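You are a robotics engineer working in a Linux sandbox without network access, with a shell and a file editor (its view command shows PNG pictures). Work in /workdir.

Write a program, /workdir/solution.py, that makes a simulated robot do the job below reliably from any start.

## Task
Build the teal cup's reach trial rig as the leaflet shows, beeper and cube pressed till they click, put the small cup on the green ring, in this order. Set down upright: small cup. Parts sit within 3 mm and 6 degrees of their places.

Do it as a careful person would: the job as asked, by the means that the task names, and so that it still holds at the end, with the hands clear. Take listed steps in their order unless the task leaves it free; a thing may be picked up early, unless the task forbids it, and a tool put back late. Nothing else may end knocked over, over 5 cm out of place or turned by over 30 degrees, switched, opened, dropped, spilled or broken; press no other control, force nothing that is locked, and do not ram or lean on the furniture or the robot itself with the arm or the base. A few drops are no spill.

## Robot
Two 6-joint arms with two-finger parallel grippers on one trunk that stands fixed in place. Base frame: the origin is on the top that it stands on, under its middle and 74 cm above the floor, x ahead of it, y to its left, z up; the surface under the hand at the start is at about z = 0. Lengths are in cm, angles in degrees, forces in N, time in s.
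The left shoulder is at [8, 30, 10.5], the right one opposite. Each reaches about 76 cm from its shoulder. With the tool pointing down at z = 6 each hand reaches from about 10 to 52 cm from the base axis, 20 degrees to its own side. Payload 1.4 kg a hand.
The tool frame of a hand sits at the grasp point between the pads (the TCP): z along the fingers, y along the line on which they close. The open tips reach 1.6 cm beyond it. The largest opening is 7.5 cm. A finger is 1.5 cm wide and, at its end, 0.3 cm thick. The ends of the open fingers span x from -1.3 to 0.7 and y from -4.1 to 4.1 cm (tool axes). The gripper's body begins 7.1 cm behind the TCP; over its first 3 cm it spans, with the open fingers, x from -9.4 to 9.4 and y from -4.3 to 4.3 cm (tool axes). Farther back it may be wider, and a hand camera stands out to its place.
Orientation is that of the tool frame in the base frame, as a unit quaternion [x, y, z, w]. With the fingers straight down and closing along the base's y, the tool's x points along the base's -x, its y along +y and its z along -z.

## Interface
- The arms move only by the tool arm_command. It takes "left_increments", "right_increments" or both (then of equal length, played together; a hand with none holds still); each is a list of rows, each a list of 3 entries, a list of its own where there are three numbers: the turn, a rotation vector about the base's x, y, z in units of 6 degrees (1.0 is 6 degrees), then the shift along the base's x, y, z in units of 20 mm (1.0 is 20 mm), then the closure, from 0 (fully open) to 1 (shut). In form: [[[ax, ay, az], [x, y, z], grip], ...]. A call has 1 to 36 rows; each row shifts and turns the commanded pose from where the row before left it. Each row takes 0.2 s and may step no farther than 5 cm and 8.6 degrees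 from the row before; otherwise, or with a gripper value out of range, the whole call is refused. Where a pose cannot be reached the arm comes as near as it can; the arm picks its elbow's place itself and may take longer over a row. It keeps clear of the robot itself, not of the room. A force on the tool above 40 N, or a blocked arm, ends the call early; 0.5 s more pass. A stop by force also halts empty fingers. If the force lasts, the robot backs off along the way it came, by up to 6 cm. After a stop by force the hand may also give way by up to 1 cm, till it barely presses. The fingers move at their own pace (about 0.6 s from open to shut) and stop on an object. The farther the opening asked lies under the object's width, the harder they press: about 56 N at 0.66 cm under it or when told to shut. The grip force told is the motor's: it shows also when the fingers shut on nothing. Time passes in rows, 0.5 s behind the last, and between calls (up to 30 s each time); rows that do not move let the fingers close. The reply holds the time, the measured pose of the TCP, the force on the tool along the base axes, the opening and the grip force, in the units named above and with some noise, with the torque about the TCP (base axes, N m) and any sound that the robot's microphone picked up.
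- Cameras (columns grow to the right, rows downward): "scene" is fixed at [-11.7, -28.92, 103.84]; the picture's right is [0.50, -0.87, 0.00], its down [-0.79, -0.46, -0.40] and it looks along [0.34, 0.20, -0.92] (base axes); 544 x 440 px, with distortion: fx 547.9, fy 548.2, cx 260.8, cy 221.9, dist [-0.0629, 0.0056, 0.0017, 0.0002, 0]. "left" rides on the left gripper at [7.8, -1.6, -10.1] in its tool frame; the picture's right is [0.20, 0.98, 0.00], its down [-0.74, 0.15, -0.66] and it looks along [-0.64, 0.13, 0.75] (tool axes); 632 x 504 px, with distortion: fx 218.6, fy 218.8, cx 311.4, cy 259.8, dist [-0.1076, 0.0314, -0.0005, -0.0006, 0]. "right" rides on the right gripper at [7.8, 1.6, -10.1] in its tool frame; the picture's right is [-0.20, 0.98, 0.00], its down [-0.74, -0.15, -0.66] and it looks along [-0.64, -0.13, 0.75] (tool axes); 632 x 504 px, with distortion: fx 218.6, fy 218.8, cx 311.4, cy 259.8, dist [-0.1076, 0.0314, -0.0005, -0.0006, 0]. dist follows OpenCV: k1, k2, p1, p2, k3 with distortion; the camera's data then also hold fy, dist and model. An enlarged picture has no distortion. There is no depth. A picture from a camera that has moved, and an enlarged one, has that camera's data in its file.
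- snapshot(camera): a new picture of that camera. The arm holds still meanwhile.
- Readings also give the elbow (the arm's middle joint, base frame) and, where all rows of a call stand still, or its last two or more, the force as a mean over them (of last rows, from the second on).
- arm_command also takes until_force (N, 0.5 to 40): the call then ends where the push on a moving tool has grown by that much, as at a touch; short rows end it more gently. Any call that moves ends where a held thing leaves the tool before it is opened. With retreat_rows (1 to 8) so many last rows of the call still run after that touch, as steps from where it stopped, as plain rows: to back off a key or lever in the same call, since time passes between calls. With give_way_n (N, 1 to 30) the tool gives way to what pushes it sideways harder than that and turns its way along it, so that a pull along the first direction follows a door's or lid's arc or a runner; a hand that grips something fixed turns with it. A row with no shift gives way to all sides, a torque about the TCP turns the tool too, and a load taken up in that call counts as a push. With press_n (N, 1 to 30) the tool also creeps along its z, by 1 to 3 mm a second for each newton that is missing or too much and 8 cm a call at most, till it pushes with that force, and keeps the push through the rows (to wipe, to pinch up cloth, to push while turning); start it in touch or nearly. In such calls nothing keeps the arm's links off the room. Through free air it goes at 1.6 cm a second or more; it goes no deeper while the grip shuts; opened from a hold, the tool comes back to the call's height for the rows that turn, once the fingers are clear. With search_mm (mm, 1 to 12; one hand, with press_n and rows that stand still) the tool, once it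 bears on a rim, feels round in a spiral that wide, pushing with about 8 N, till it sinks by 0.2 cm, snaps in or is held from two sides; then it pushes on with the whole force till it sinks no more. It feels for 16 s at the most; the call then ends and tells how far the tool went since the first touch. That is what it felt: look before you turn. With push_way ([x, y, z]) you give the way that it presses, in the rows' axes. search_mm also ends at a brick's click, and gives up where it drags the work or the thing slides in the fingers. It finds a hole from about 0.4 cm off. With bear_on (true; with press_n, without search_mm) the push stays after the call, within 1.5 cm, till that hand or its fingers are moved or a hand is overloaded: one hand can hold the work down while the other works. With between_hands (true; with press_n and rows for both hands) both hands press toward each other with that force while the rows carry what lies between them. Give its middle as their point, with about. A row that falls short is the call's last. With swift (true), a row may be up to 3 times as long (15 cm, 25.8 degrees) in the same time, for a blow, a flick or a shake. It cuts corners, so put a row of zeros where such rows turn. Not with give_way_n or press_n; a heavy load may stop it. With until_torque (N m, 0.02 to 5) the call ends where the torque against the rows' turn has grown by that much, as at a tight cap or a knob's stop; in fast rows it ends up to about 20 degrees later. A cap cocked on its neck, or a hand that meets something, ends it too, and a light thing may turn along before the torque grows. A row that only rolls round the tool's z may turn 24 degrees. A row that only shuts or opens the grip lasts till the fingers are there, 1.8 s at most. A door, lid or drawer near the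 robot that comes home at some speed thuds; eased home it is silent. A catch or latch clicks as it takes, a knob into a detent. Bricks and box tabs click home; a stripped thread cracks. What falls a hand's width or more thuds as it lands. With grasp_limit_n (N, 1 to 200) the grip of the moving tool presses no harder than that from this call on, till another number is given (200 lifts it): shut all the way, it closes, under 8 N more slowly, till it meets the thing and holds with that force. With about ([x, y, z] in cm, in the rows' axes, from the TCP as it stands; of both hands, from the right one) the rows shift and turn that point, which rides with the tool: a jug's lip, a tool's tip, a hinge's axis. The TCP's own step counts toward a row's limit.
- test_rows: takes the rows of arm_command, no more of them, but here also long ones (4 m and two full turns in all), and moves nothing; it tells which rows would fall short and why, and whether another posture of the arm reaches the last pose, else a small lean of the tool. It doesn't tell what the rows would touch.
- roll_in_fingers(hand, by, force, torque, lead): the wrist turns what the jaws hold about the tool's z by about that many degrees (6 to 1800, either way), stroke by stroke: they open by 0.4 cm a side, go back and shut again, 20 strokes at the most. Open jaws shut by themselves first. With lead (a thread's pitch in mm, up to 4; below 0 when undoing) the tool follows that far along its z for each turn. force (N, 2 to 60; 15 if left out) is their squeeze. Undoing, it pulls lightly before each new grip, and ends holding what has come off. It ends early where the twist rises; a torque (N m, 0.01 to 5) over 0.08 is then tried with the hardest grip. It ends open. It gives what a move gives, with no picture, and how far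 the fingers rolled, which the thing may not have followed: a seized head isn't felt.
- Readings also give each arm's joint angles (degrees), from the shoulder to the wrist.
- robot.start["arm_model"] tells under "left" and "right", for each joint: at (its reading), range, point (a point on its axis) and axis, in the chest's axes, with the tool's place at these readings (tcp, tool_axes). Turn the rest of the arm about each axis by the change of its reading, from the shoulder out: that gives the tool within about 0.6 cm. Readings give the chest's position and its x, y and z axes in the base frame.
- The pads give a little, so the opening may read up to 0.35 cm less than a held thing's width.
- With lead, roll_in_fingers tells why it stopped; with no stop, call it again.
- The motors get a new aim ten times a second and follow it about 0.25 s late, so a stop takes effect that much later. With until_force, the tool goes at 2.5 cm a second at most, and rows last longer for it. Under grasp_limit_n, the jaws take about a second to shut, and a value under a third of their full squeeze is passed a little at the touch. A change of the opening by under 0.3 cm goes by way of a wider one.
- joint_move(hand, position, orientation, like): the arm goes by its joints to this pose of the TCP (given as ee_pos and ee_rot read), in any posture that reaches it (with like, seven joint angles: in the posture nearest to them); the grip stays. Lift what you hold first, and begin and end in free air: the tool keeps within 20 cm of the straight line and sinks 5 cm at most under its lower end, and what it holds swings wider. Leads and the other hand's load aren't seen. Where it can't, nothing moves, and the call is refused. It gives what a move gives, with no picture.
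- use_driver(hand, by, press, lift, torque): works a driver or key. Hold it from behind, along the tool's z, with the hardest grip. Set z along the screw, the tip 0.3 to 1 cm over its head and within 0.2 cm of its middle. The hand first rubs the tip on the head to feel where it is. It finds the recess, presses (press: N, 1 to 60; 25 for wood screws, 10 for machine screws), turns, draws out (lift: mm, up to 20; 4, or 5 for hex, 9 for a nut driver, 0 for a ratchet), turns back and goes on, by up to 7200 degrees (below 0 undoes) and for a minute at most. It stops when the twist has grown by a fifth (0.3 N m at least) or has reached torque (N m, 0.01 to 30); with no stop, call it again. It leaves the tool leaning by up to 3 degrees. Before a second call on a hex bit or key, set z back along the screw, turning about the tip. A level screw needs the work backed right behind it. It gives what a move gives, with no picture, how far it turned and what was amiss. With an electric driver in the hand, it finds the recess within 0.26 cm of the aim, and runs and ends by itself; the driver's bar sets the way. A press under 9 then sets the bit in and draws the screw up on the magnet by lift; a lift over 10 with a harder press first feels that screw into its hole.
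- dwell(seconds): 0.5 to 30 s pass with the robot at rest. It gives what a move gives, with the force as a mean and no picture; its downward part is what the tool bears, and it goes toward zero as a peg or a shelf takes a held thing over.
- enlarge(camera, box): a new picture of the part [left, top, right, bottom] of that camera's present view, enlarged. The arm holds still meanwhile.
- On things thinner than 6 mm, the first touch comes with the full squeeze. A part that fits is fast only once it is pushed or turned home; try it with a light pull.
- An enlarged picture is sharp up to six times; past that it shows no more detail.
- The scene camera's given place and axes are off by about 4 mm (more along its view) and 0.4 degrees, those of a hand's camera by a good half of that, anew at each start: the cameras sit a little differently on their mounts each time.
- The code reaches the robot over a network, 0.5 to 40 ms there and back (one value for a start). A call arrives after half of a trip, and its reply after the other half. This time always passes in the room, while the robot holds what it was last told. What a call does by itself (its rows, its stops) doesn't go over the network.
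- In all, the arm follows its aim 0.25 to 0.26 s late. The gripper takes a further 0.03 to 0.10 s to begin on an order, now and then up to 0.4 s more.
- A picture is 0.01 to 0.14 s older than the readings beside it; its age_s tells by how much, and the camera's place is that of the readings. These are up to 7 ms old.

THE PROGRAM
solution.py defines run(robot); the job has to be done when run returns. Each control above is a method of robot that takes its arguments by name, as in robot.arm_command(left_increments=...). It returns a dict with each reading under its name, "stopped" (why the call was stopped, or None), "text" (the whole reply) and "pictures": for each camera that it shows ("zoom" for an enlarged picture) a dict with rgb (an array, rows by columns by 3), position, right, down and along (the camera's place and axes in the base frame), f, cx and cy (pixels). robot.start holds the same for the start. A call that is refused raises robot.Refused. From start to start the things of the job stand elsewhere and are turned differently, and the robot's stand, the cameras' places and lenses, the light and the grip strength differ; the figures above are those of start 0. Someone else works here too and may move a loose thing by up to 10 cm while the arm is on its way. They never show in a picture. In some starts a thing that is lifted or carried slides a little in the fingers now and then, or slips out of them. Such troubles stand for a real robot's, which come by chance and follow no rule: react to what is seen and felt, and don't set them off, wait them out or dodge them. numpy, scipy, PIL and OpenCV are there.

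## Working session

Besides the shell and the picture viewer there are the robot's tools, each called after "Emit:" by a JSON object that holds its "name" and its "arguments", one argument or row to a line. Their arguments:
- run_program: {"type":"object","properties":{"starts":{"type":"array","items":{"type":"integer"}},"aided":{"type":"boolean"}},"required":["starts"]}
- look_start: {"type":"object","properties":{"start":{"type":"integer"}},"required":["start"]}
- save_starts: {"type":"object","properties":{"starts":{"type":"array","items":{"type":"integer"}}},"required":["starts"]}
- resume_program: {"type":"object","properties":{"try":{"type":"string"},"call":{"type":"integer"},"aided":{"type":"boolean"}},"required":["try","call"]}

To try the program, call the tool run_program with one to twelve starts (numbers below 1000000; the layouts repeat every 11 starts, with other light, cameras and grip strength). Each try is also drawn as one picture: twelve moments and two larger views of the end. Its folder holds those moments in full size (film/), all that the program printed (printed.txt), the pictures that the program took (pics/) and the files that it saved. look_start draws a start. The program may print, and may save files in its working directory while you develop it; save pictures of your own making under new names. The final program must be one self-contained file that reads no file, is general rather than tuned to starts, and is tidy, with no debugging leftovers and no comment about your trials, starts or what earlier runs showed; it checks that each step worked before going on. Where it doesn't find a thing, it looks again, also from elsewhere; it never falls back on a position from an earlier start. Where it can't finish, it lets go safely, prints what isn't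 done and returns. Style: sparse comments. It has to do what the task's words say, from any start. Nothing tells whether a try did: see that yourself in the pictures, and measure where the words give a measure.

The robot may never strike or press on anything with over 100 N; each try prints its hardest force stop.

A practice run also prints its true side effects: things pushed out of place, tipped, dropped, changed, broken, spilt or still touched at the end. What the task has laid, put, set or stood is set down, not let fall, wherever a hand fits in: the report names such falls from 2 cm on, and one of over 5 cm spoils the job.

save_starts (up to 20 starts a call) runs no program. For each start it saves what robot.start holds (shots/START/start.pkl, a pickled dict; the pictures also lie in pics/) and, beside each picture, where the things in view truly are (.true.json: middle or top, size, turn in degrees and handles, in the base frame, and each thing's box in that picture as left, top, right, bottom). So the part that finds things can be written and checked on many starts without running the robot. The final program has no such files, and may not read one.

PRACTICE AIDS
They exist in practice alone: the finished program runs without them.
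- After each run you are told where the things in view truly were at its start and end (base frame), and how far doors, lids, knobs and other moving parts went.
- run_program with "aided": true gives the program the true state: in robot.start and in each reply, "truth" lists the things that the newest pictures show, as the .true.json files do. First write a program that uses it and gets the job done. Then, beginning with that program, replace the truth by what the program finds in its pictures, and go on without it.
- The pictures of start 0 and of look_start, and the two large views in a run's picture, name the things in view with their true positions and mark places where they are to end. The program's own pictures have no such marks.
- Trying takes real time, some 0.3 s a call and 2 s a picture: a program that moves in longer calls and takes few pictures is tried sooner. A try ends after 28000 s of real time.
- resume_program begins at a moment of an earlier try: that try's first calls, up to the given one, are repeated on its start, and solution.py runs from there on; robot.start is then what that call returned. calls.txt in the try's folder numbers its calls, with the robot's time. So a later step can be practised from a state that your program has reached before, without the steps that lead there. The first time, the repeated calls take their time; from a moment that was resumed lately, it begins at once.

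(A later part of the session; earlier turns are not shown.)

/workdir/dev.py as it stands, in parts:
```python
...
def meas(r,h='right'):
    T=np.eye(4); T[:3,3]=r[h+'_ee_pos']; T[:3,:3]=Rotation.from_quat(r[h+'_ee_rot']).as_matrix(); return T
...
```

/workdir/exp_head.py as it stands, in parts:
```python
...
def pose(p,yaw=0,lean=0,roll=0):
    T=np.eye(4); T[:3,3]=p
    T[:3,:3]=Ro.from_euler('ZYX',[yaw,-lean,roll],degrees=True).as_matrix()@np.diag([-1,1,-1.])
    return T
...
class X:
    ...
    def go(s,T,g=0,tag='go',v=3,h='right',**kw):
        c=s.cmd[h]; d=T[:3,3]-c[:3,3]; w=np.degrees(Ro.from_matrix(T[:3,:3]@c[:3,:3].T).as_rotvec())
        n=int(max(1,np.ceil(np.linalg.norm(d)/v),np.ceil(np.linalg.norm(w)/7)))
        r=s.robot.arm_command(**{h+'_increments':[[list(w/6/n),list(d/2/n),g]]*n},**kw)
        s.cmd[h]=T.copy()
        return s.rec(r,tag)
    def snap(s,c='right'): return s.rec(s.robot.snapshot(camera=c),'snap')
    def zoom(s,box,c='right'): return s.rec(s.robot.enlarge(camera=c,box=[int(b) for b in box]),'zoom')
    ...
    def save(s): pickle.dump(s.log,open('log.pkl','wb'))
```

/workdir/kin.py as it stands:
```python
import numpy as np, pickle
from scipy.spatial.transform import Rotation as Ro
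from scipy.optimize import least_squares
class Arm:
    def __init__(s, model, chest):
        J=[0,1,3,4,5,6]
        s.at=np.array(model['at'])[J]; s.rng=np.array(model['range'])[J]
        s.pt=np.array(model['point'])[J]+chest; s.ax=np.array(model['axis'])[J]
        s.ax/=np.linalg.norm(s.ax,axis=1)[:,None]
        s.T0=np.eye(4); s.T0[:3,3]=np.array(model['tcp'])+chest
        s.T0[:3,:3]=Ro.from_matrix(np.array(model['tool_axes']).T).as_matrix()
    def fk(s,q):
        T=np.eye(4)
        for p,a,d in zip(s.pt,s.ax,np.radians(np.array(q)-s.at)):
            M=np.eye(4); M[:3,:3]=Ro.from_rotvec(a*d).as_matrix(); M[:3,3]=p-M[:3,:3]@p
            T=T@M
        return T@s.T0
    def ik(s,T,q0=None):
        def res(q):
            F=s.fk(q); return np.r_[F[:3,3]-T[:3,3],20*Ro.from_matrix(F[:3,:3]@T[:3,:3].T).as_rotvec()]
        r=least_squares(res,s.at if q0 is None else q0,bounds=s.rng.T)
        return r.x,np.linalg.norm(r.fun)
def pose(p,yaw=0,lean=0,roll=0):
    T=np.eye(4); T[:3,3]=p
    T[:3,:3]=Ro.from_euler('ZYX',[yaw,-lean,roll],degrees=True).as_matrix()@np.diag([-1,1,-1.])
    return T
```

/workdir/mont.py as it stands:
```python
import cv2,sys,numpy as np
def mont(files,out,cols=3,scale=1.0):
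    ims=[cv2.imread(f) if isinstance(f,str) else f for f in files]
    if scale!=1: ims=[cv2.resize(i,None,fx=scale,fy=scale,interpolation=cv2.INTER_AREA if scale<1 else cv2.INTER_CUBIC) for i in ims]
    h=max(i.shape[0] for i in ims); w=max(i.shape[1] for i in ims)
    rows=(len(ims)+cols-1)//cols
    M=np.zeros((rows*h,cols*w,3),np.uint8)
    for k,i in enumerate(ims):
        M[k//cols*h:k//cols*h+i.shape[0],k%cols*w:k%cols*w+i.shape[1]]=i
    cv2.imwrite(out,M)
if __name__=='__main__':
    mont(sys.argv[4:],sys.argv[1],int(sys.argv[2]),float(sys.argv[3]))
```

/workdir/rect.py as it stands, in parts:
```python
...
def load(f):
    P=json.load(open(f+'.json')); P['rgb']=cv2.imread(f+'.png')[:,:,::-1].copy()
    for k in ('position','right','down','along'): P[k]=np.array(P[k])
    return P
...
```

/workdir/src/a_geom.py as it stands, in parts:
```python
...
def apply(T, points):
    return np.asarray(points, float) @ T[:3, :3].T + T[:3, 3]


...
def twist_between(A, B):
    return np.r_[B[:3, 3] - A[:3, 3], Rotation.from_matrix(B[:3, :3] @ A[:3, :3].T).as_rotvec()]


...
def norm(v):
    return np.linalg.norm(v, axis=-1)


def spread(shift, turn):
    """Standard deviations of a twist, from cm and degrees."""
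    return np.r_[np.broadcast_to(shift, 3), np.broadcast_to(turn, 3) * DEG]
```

```bash
cd /workdir; cat > t3.py <<'E'
from dev import *
from kin import Arm
out=pickle.load(open('tmp/calib.pkl','rb'))
def joints(A,q):
    T=np.eye(4); P=[];Z=[]
    for p,a,d in zip(A.pt,A.ax,np.radians(np.array(q)-A.at)):
        P.append(apply(T,p)); Z.append(T[:3,:3]@a)
        M=np.eye(4); M[:3,:3]=Rotation.from_rotvec(a*d).as_matrix(); M[:3,3]=p-M[:3,:3]@p; T=T@M
    return np.array(P),np.array(Z),T@A.T0
def cols(A,r):
    P,Z,T=joints(A,r['qr']); c=r['told'][:3,3]
    J=np.array([np.r_[np.cross(z,c-p),z] for p,z in zip(P,Z)]).T*DEG
    hand=apply(T,[-4,0,-12]); ms=[((P[1]+P[2])/2,1.3,1),((P[2]+P[3])/2,1.0,2),((P[3]+P[4])/2,.5,3),(hand,1.0,5)]
    tau=np.array([sum(m*9.81*np.cross(p-P[j],-UP)@Z[j]/100 for p,m,k in ms if k>=j) for j in range(6)])
    def rigid(p,R): return np.array([np.r_[a,0,0,0] for a in R.T]+[np.r_[np.cross(a,c-p),a]*DEG for a in R.T]).T
    C=dict(off=J,sag=J[:,1:5]*tau[1:5],base=rigid(P[0],np.eye(3)),eye=rigid(c,r['told'][:3,:3]),scale=J*np.radians(r['qr']-A.at),
      sc=np.c_[J*np.sin(np.radians(r['qr'])),J*np.cos(np.radians(r['qr']))], lash=J*np.clip((r['qr']-r['qc'])/.4,-1,1),
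      link=np.array([np.r_[(P[k+1]-P[k])/norm(P[k+1]-P[k]),0,0,0] for k in (1,2)]).T,
      obj=np.c_[rigid(np.array([23,-30,0.]),np.eye(3))[:,[0,1,5]]*r['onbase'],rigid(np.array([23,0,0.]),np.eye(3))[:,[0,1,5]]*(1-r['onbase'])])
    return C,tau
sd=dict(off=2,sag=.5,base=np.r_[.3,.3,.3,1,1,1],eye=np.r_[.2,.2,.2,.3,.3,.3],scale=1,sc=1,lash=.3,link=.2,obj=np.r_[.1,.1,.3,.1,.1,.3])
for d,(st,rows) in out.items():
    A=Arm(st['arm_model']['right'],np.array(st['chest position']))
    rows=[r for r in rows if r['sup']>.55]
    for r in rows: r['C'],r['tau']=cols(A,r); r['y']=twist_between(r['told'],r['cam'])
    print(d,len(rows))
    for ks in (['off'],['off','sag'],['off','sag','base'],['off','sag','base','link'],['off','sag','sc'],['off','sag','base','scale'],['off','sag','base','lash']):
        ks=ks+['eye','obj']
        X=np.array([np.hstack([r['C'][k]*sd[k] for k in ks]) for r in rows]); Y=np.array([r['y'] for r in rows])
        W=np.array([np.linalg.inv(r['cov']+np.diag(spread(.05,.15)**2)) for r in rows])
        def fit(m): return np.linalg.solve(np.eye(X.shape[2])+np.einsum('nia,nij,njb->ab',X[m],W[m],X[m]),np.einsum('nia,nij,nj->a',X[m],W[m],Y[m]))
        E=np.array([Y[i]-X[i]@fit(np.arange(len(Y))!=i) for i in range(len(Y))]); E[:,3:]/=DEG
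        p=fit(np.arange(len(Y))>=0); k0=0; txt=''
        for k in ks:
            n=rows[0]['C'][k].shape[1]
            if k not in('obj',): txt+=f' {k}{p[k0:k0+n]*sd[k]}'
            k0+=n
        print('  ',ks[:-2],np.sqrt((E**2).mean(0)),txt if len(ks)==5 and 'base' in ks or len(ks)==4 else '')
E
python3 t3.py
```

```text
runs/007_start5 20
   ['off'] [0.24 0.13 0.14 0.31 0.69 0.17] 
   ['off', 'sag'] [0.24 0.15 0.15 0.32 0.68 0.17]  off[ 0.89 -1.62  2.46 -4.18 -1.3  -2.41] sag[ 0.17 -0.3   0.67  0.68] eye[ 0.03  0.16 -0.67 -0.1  -0.19 -0.28]
   ['off', 'sag', 'base'] [0.31 0.12 0.13 0.26 0.77 0.17]  off[-0.27 -0.47  1.41 -4.36 -1.39 -2.53] sag[ 0.06 -0.21  0.61  0.62] base[-1.46  0.    0.13 -0.1  -0.14 -0.07] eye[ 0.02  0.1  -0.54  0.02 -0.13 -0.23]
   ['off', 'sag', 'base', 'link'] [0.3  0.13 0.12 0.27 0.76 0.17] 
   ['off', 'sag', 'sc'] [0.26 0.16 0.14 0.33 0.72 0.39] 
   ['off', 'sag', 'base', 'scale'] [0.3  0.13 0.12 0.26 0.76 0.18] 
   ['off', 'sag', 'base', 'lash'] [0.3  0.12 0.13 0.22 0.72 0.18] 
runs/007_start1 19
   ['off'] [0.11 0.11 0.09 0.35 0.33 0.21] 
   ['off', 'sag'] [0.12 0.13 0.09 0.22 0.4  0.21]  off[-0.05 -1.01  0.86 -1.23 -0.48  0.73] sag[ 0.08 -0.01  0.57  0.87] eye[-0.04  0.09 -0.26 -0.31 -0.13 -0.07]
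   ['off', 'sag', 'base'] [0.13 0.1  0.07 0.16 0.34 0.23]  off[-0.2   0.25  1.13 -1.26 -0.92  0.77] sag[ 0.   -0.1   0.52  0.58] base[-0.15 -0.18 -0.05 -0.13 -0.88 -0.05] eye[-0.08  0.12 -0.27 -0.3  -0.08  0.  ]
   ['off', 'sag', 'base', 'link'] [0.13 0.1  0.07 0.15 0.33 0.23] 
   ['off', 'sag', 'sc'] [0.13 0.14 0.09 0.22 0.35 0.22] 
   ['off', 'sag', 'base', 'scale'] [0.14 0.1  0.07 0.14 0.27 0.22] 
   ['off', 'sag', 'base', 'lash'] [0.12 0.11 0.07 0.14 0.3  0.21] 
runs/007_start14 20
   ['off'] [0.11 0.09 0.11 0.28 0.4  0.18] 
   ['off', 'sag'] [0.1  0.08 0.09 0.28 0.36 0.17]  off[-0.48 -0.14 -0.01  0.52  0.1   2.78] sag[ 0.05 -0.01  0.71  0.75] eye[-0.11 -0.1  -0.12 -0.12  0.14  0.28]
   ['off', 'sag', 'base'] [0.1  0.07 0.09 0.2  0.3  0.18]  off[-0.15 -0.06  0.51  0.55  0.15  2.84] sag[ 0.06 -0.09  0.68  0.56] base[ 0.27 -0.1  -0.11 -0.03 -0.34 -0.04] eye[-0.13 -0.04 -0.17 -0.11  0.17  0.31]
   ['off', 'sag', 'base', 'link'] [0.1  0.07 0.09 0.2  0.3  0.18] 
   ['off', 'sag', 'sc'] [0.1  0.08 0.09 0.28 0.35 0.17] 
   ['off', 'sag', 'base', 'scale'] [0.1  0.07 0.08 0.19 0.29 0.18] 
   ['off', 'sag', 'base', 'lash'] [0.1  0.08 0.09 0.17 0.3  0.18] 
runs/007_start22 19
   ['off'] [0.21 0.16 0.18 1.   0.5  0.44] 
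   ['off', 'sag'] [0.21 0.13 0.17 0.9  0.4  0.43]  off[ 0.94 -0.59 -1.08  0.77  3.37 -1.34] sag[0.14 0.25 0.12 0.36] eye[ 0.03  0.02 -0.1   0.03 -0.17 -0.2 ]
   ['off', 'sag', 'base'] [0.21 0.12 0.16 0.87 0.31 0.41]  off[ 0.61 -0.04  1.4   0.51  3.29 -1.16] sag[ 0.09 -0.09  0.35  0.63] base[ 0.39  0.6  -0.02  0.19 -0.85  0.15] eye[-0.07  0.07 -0.17 -0.06 -0.06 -0.04]
   ['off', 'sag', 'base', 'link'] [0.21 0.12 0.17 0.88 0.31 0.41] 
   ['off', 'sag', 'sc'] [0.22 0.12 0.17 0.9  0.43 0.43] 
   ['off', 'sag', 'base', 'scale'] [0.22 0.13 0.16 0.86 0.3  0.4 ] 
   ['off', 'sag', 'base', 'lash'] [0.21 0.12 0.17 0.86 0.3  0.42] 
```

```bash
cd /workdir; cat exp_head.py kin.py > solution.py; cat >> solution.py <<'E'
def run(robot):
    x=X(robot); A=Arm(robot.start['arm_model']['right'],np.array(robot.start['chest position']))
    x.go(pose([36,-30,16])); T=pose([29,-24,15],90,10); x.go(T); q,_=A.ik(T,[20,0,100,80,90,-70])
    for s in [1]*10+[0,0]+[-1]*12+[0]+[1]*12+[-6,0,6,0]:
        q=q+s*0.2*np.array([1,1,1,1,1,1]); x.go(A.fk(q),tag='step')
        x.log[-1]+=(q.copy(),)
    tr=robot.start['truth']
    t=[t for t in tr if t['name']=='slotted post'][1]
    p=np.array(t['centre']); x.go(pose([p[0]-3,p[1]-3,17],70,15)); x.go(pose([p[0],p[1]+1.5,15],90,10)); x.snap()
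    x.zoom([250,150,370,246]); x.zoom([250,90,370,186]); x.zoom([220,190,400,334])
    t=[t for t in tr if t['name']=='trial base'][0]
    p=np.array([*t['centre'][:2],0])+Ro.from_euler('z',t['yaw'],degrees=True).apply([-8,5.5,0])
    x.go(pose([p[0],p[1],17],45,10)); x.go(pose([p[0]+3,p[1],5],0,0)); x.snap(); x.zoom([240,130,380,242]); x.zoom([220,190,400,334])
    x.save()
E
```

```text
(no output)
```

Emit:
{"name": "run_program", "arguments": {
  "starts": [9,8],
  "aided": true
}}

```text
start 9: the program ran to its end; ended at 42 s after 54 calls; force stops 0; side effects: none; picture: runs/008_start9/film.png
truly, at the start (base frame, cm): trial base middle [24.5, -39.9, 1.8], turned -84.0 degrees; slotted post middle [17.6, -1.1, 6.3], turned -91.0 degrees; slotted post middle [17.6, -7.6, 6.3], turned -91.0 degrees; orange screen middle [24.0, -9.6, 4.6], turned -91.0 degrees; top rail middle [10.6, -8.5, 2.3], turned -91.0 degrees; marker cube middle [17.5, -13.1, 2.6], turned -91.0 degrees; blue beeper middle [17.4, -19.6, 2.0], turned -91.0 degrees; small cup middle [26.8, -61.4, 4.1], turned -115.0 degrees; green ring top [22.4, -44.1, 1.4], turned -84.0 degrees; foam windscreen middle [42.0, -31.7, 3.7], turned -26.0 degrees; microphone middle [47.5, -34.4, 2.8], turned -26.0 degrees; microphone mute button middle [50.6, -36.0, 4.3], slid to -0.0 (shut 0.0, open 0.2); cereal bowl middle [52.0, 27.0, 3.4], turned -90.0 degrees; blue wooden block middle [28.0, 20.0, 2.0], turned -93.0 degrees; green wooden block middle [22.0, 30.0, 2.0], turned -59.0 degrees; yellow corn tub middle [23.0, 42.0, 2.8], turned -60.0 degrees
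truly, at the end (base frame, cm): trial base middle [24.5, -39.9, 1.8], turned -84.0 degrees; slotted post middle [17.6, -1.1, 6.3], turned -91.0 degrees; slotted post middle [17.6, -7.6, 6.3], turned -91.0 degrees; orange screen middle [24.0, -9.6, 4.6], turned -91.0 degrees; top rail middle [10.6, -8.5, 2.3], turned -91.0 degrees; marker cube middle [17.5, -13.1, 2.6], turned -91.0 degrees; blue beeper middle [17.4, -19.6, 2.0], turned -91.0 degrees; small cup middle [26.8, -61.4, 4.1], turned -115.0 degrees; green ring top [22.4, -44.1, 1.4], turned -84.0 degrees; foam windscreen middle [42.0, -31.7, 3.7], turned -26.0 degrees; microphone middle [47.5, -34.4, 2.8], turned -26.0 degrees; cereal bowl middle [52.0, 27.0, 3.4], turned -90.0 degrees; blue wooden block middle [28.0, 20.0, 2.0], turned -93.0 degrees; microphone mute button middle [50.6, -36.0, 4.3], slid to -0.0 (shut 0.0, open 0.2); green wooden block middle [22.0, 30.0, 2.0], turned -59.0 degrees; yellow corn tub middle [23.0, 42.0, 2.8], turned -60.0 degrees
truly, parts that move: microphone mute button slides from 0 (shut) to 2 (open) mm: -0 at the start, -0 to -0 on the way, -0 at the end

start 8: the program ran to its end; ended at 42 s after 54 calls; force stops 0; side effects: none; picture: runs/008_start8/film.png
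truly, at the start (base frame, cm): trial base middle [23.4, -36.0, 1.8], turned -92.0 degrees; slotted post middle [22.3, 5.3, 6.3], turned -102.0 degrees; slotted post middle [21.0, -1.1, 6.3], turned -102.0 degrees; orange screen middle [27.0, -4.4, 4.6], turned -102.0 degrees; top rail middle [14.0, -0.7, 2.3], turned -102.0 degrees; marker cube middle [19.9, -6.5, 2.6], turned -102.0 degrees; blue beeper middle [18.6, -12.8, 2.0], turned -102.0 degrees; small cup middle [23.9, -56.7, 4.1], turned -82.0 degrees; green ring top [20.8, -39.9, 1.4], turned -92.0 degrees; foam windscreen middle [42.0, -21.7, 3.7], turned -26.0 degrees; microphone middle [47.5, -24.4, 2.8], turned -26.0 degrees; microphone mute button middle [50.6, -26.0, 4.3], slid to -0.0 (shut 0.0, open 0.2); blue wooden block middle [28.0, 30.0, 2.0], turned -93.0 degrees; yellow wooden block middle [33.0, 19.0, 2.0], turned -76.0 degrees; cereal bowl middle [52.0, 37.0, 3.4], turned -90.0 degrees; red wooden block middle [23.0, 22.0, 2.0], turned -110.0 degrees
truly, at the end (base frame, cm): trial base middle [23.4, -36.0, 1.8], turned -92.0 degrees; slotted post middle [22.3, 5.3, 6.3], turned -102.0 degrees; slotted post middle [21.0, -1.1, 6.3], turned -102.0 degrees; orange screen middle [27.0, -4.4, 4.6], turned -102.0 degrees; top rail middle [14.0, -0.7, 2.3], turned -102.0 degrees; marker cube middle [19.9, -6.5, 2.6], turned -102.0 degrees; blue beeper middle [18.6, -12.8, 2.0], turned -102.0 degrees; small cup middle [23.9, -56.7, 4.1], turned -82.0 degrees; green ring top [20.8, -39.9, 1.4], turned -92.0 degrees; foam windscreen middle [42.0, -21.7, 3.7], turned -26.0 degrees; blue wooden block middle [28.0, 30.0, 2.0], turned -93.0 degrees; microphone middle [47.5, -24.4, 2.8], turned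 -26.0 degrees; yellow wooden block middle [33.0, 19.0, 2.0], turned -76.0 degrees; cereal bowl middle [52.0, 37.0, 3.4], turned -90.0 degrees; microphone mute button middle [50.6, -26.0, 4.3], slid to -0.0 (shut 0.0, open 0.2); red wooden block middle [23.0, 22.0, 2.0], turned -110.0 degrees
truly, parts that move: microphone mute button slides from 0 (shut) to 2 (open) mm: -0 at the start, -0 to -0 on the way, -0 at the end
```

```bash
cd /workdir; cat > t4.py <<'E'
from dev import *
from kin import Arm
for d in sorted(glob.glob('runs/008*')):
    log=pickle.load(open(d+'/log.pkl','rb')); st=log[0][2]; A=Arm(st['arm_model']['right'],np.array(st['chest position']))
    print(d); k=0
    for e in log:
        if e[0]=='step':
            qr,_=A.ik(meas(e[2]),e[4]); k+=1
            if k==1: q0=e[4]
            if d.endswith('9') or k in(10,24,37,38,40): print(f'{(e[4]-q0)[0]:5.1f}',e[4]-qr,np.array(e[2]['right_contact_force']))
E
python3 t4.py; python3 mont.py tmp/a.png 3 1 $(ls runs/008_start9/pics/*zoom.png) $(ls runs/008_start8/pics/*zoom.png | head -1)
```

```text
runs/008_start8
  1.8 [0.32 0.73 0.07 0.53 0.38 0.36] [ 0.1  0.4 -0.9]
 -0.6 [-0.16 -0.58 -0.67 -0.37 -0.54 -0.37] [ 0.4  0.6 -0.8]
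  1.8 [0.23 0.41 0.23 0.6  0.33 0.19] [ 0.6 -0.5  1.4]
  0.6 [-0.14 -0.26 -0.92 -0.09 -0.19 -0.4 ] [-0.8 -0.4 -0.6]
  1.8 [0.39 0.77 0.17 0.58 0.22 0.33] [ 0.3 -1.1  0.7]
runs/008_start9
  0.0 [ 0.11  0.11  0.28  0.46 -0.16  0.02] [ 1.1 -0.3  0. ]
  0.2 [ 0.27  0.18  0.27  0.39 -0.02  0.15] [ 0.2 -0.4  0.4]
  0.4 [0.12 0.37 0.3  0.5  0.01 0.19] [-0.4 -0.1  0.1]
  0.6 [0.18 0.58 0.07 0.66 0.11 0.45] [ 0.8 -0.1  0.6]
  0.8 [0.21 0.34 0.09 0.41 0.25 0.07] [ 0.5 -0.2 -0.5]
  1.0 [0.2  0.41 0.22 0.36 0.36 0.26] [-0.7  0.3  0.1]
  1.2 [0.25 0.47 0.3  0.48 0.51 0.5 ] [0.3 0.5 1.8]
  1.4 [0.17 0.44 0.14 0.49 0.31 0.23] [-0.3 -0.6 -0.3]
  1.6 [0.19 0.4  0.13 0.69 0.42 0.36] [0.2 0.8 0.5]
  1.8 [ 0.08  0.64 -0.07  0.72  0.22  0.36] [0.2 0.6 0.4]
  1.8 [ 0.08  0.64 -0.07  0.72  0.22  0.36] [0.7 0.  0.4]
  1.8 [ 0.08  0.64 -0.1   0.74  0.22  0.36] [-0.5 -0.1  0.4]
  1.6 [-0.05  0.4  -0.3   0.54  0.13  0.08] [ 0.3 -0.6  0.6]
  1.4 [-0.11  0.17 -0.48  0.33 -0.08  0.02] [-0.3  0.3 -0.1]
  1.2 [-0.38 -0.05 -0.64  0.12 -0.27 -0.25] [-0.6  0.  -0.4]
  1.0 [-0.35 -0.22 -0.72 -0.1  -0.27 -0.3 ] [-0.9 -0.2 -0.4]
  0.8 [-0.22 -0.36 -0.66 -0.18 -0.39 -0.45] [ 0.   0.1 -0.2]
  0.6 [-0.21 -0.14 -0.83  0.02 -0.55 -0.5 ] [ 0.4 -0.1  0.2]
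  0.4 [-0.25 -0.42 -0.57 -0.28 -0.34 -0.48] [ 0.4  1.4 -0.4]
  0.2 [-0.26 -0.27 -0.64 -0.17 -0.39 -0.39] [-0.3 -0.8 -1.6]
  0.0 [-0.2  -0.34 -0.83 -0.35 -0.49 -0.34] [-0.8 -0.7 -0.1]
 -0.2 [-0.3  -0.37 -0.77 -0.3  -0.48 -0.58] [ 0.6  0.2 -0.6]
 -0.4 [-0.14 -0.24 -0.96 -0.24 -0.46 -0.31] [-0.9  0.4 -0.7]
 -0.6 [-0.15 -0.52 -0.83 -0.26 -0.54 -0.36] [-0.4  0.3 -0.6]
 -0.6 [-0.22 -0.43 -0.86 -0.15 -0.6  -0.44] [ 0.   0.6 -0.2]
 -0.4 [-0.02 -0.24 -0.61  0.   -0.4  -0.24] [-1.1  1.1 -0.3]
 -0.2 [ 0.21 -0.03 -0.42  0.2  -0.2  -0.01] [0.4 0.1 0. ]
  0.0 [ 0.05  0.13 -0.18  0.28 -0.21  0.01] [-0.7 -0.3 -0.7]
  0.2 [0.33 0.08 0.08 0.09 0.09 0.33] [-1.6 -0.6 -0.9]
  0.4 [0.15 0.13 0.24 0.28 0.02 0.34] [-0.2 -1.2 -0.3]
  0.6 [0.15 0.15 0.37 0.29 0.11 0.45] [-0.3 -0.3  1.1]
  0.8 [0.32 0.3  0.32 0.38 0.36 0.49] [0.4 0.  0.2]
  1.0 [0.34 0.57 0.17 0.58 0.41 0.54] [1.3 0.1 1.1]
  1.2 [0.19 0.59 0.05 0.52 0.2  0.2 ] [-0.5  0.6 -0.5]
  1.4 [0.11 0.42 0.06 0.43 0.37 0.26] [-1.5  0.4 -0.4]
  1.6 [0.31 0.36 0.27 0.37 0.57 0.42] [0.3 0.1 0.2]
  1.8 [0.2  0.46 0.36 0.4  0.33 0.41] [0.4 1.2 0.1]
  0.6 [-0.36 -0.15 -0.86 -0.24 -0.19 -0.38] [ 0.7  1.1 -0.7]
  0.6 [-0.33 -0.17 -0.83 -0.27 -0.19 -0.35] [-0.6  0.4 -0.3]
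  1.8 [0.13 1.04 0.22 0.48 0.31 0.39] [-0.5 -0.2  0.6]
  1.8 [0.11 1.04 0.23 0.48 0.31 0.37] [0.3 0.  0.6]
```

View /workdir/tmp/a.png

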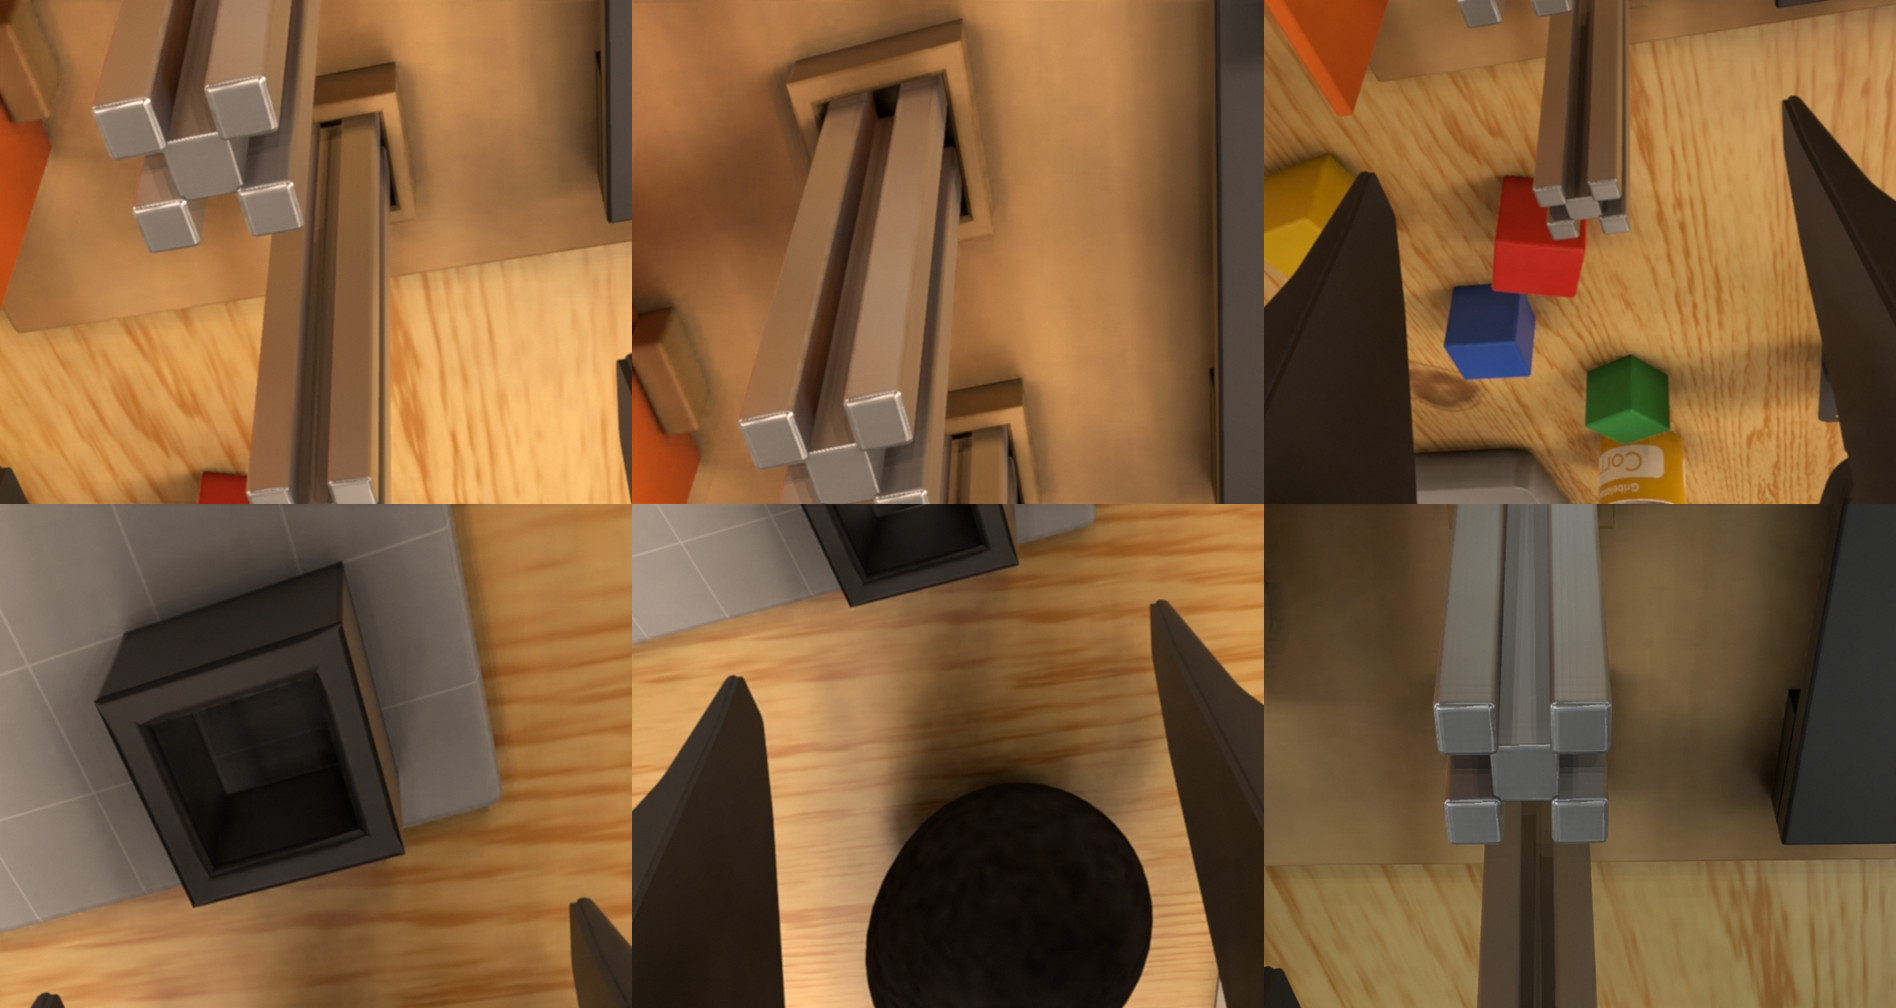

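```bash
cd /workdir; cat > t5.py <<'E'
from dev import *
from scipy.optimize import least_squares
# triangulate finger corners from the four openings (picked on enlarged crops)
log=pickle.load(open('runs/006_start28/log.pkl','rb'))
print([ (e[0],e[2].get('right_grip_width')) for e in log][9:26])
ims=[]
for n in (16,24):
    im=cv2.imread(f'runs/006_start28/pics/{n:03d}_zoom.png'); im=(255*(im/255.)**.55).astype('u1'); im=cv2.resize(im,None,fx=1.5,fy=1.5,interpolation=cv2.INTER_CUBIC)
    for x in range(0,632,50):
        for y in range(0,504,50): cv2.drawMarker(im,(int(x*1.5),int(y*1.5)),(255,0,0),cv2.MARKER_CROSS,6)
    ims.append(im)
mont(ims,'tmp/a.png',2)
E
python3 t5.py
```

```text
[('zoom', None), ('go', 7.49), ('go', 7.49), ('go', 7.49), ('snap', None), ('zoom', None), ('go', 4.91), ('go', 4.91), ('snap', None), ('zoom', None), ('go', 2.29), ('go', 2.29), ('snap', None), ('zoom', None), ('go', 0.0), ('go', 0.0), ('snap', None)]
```

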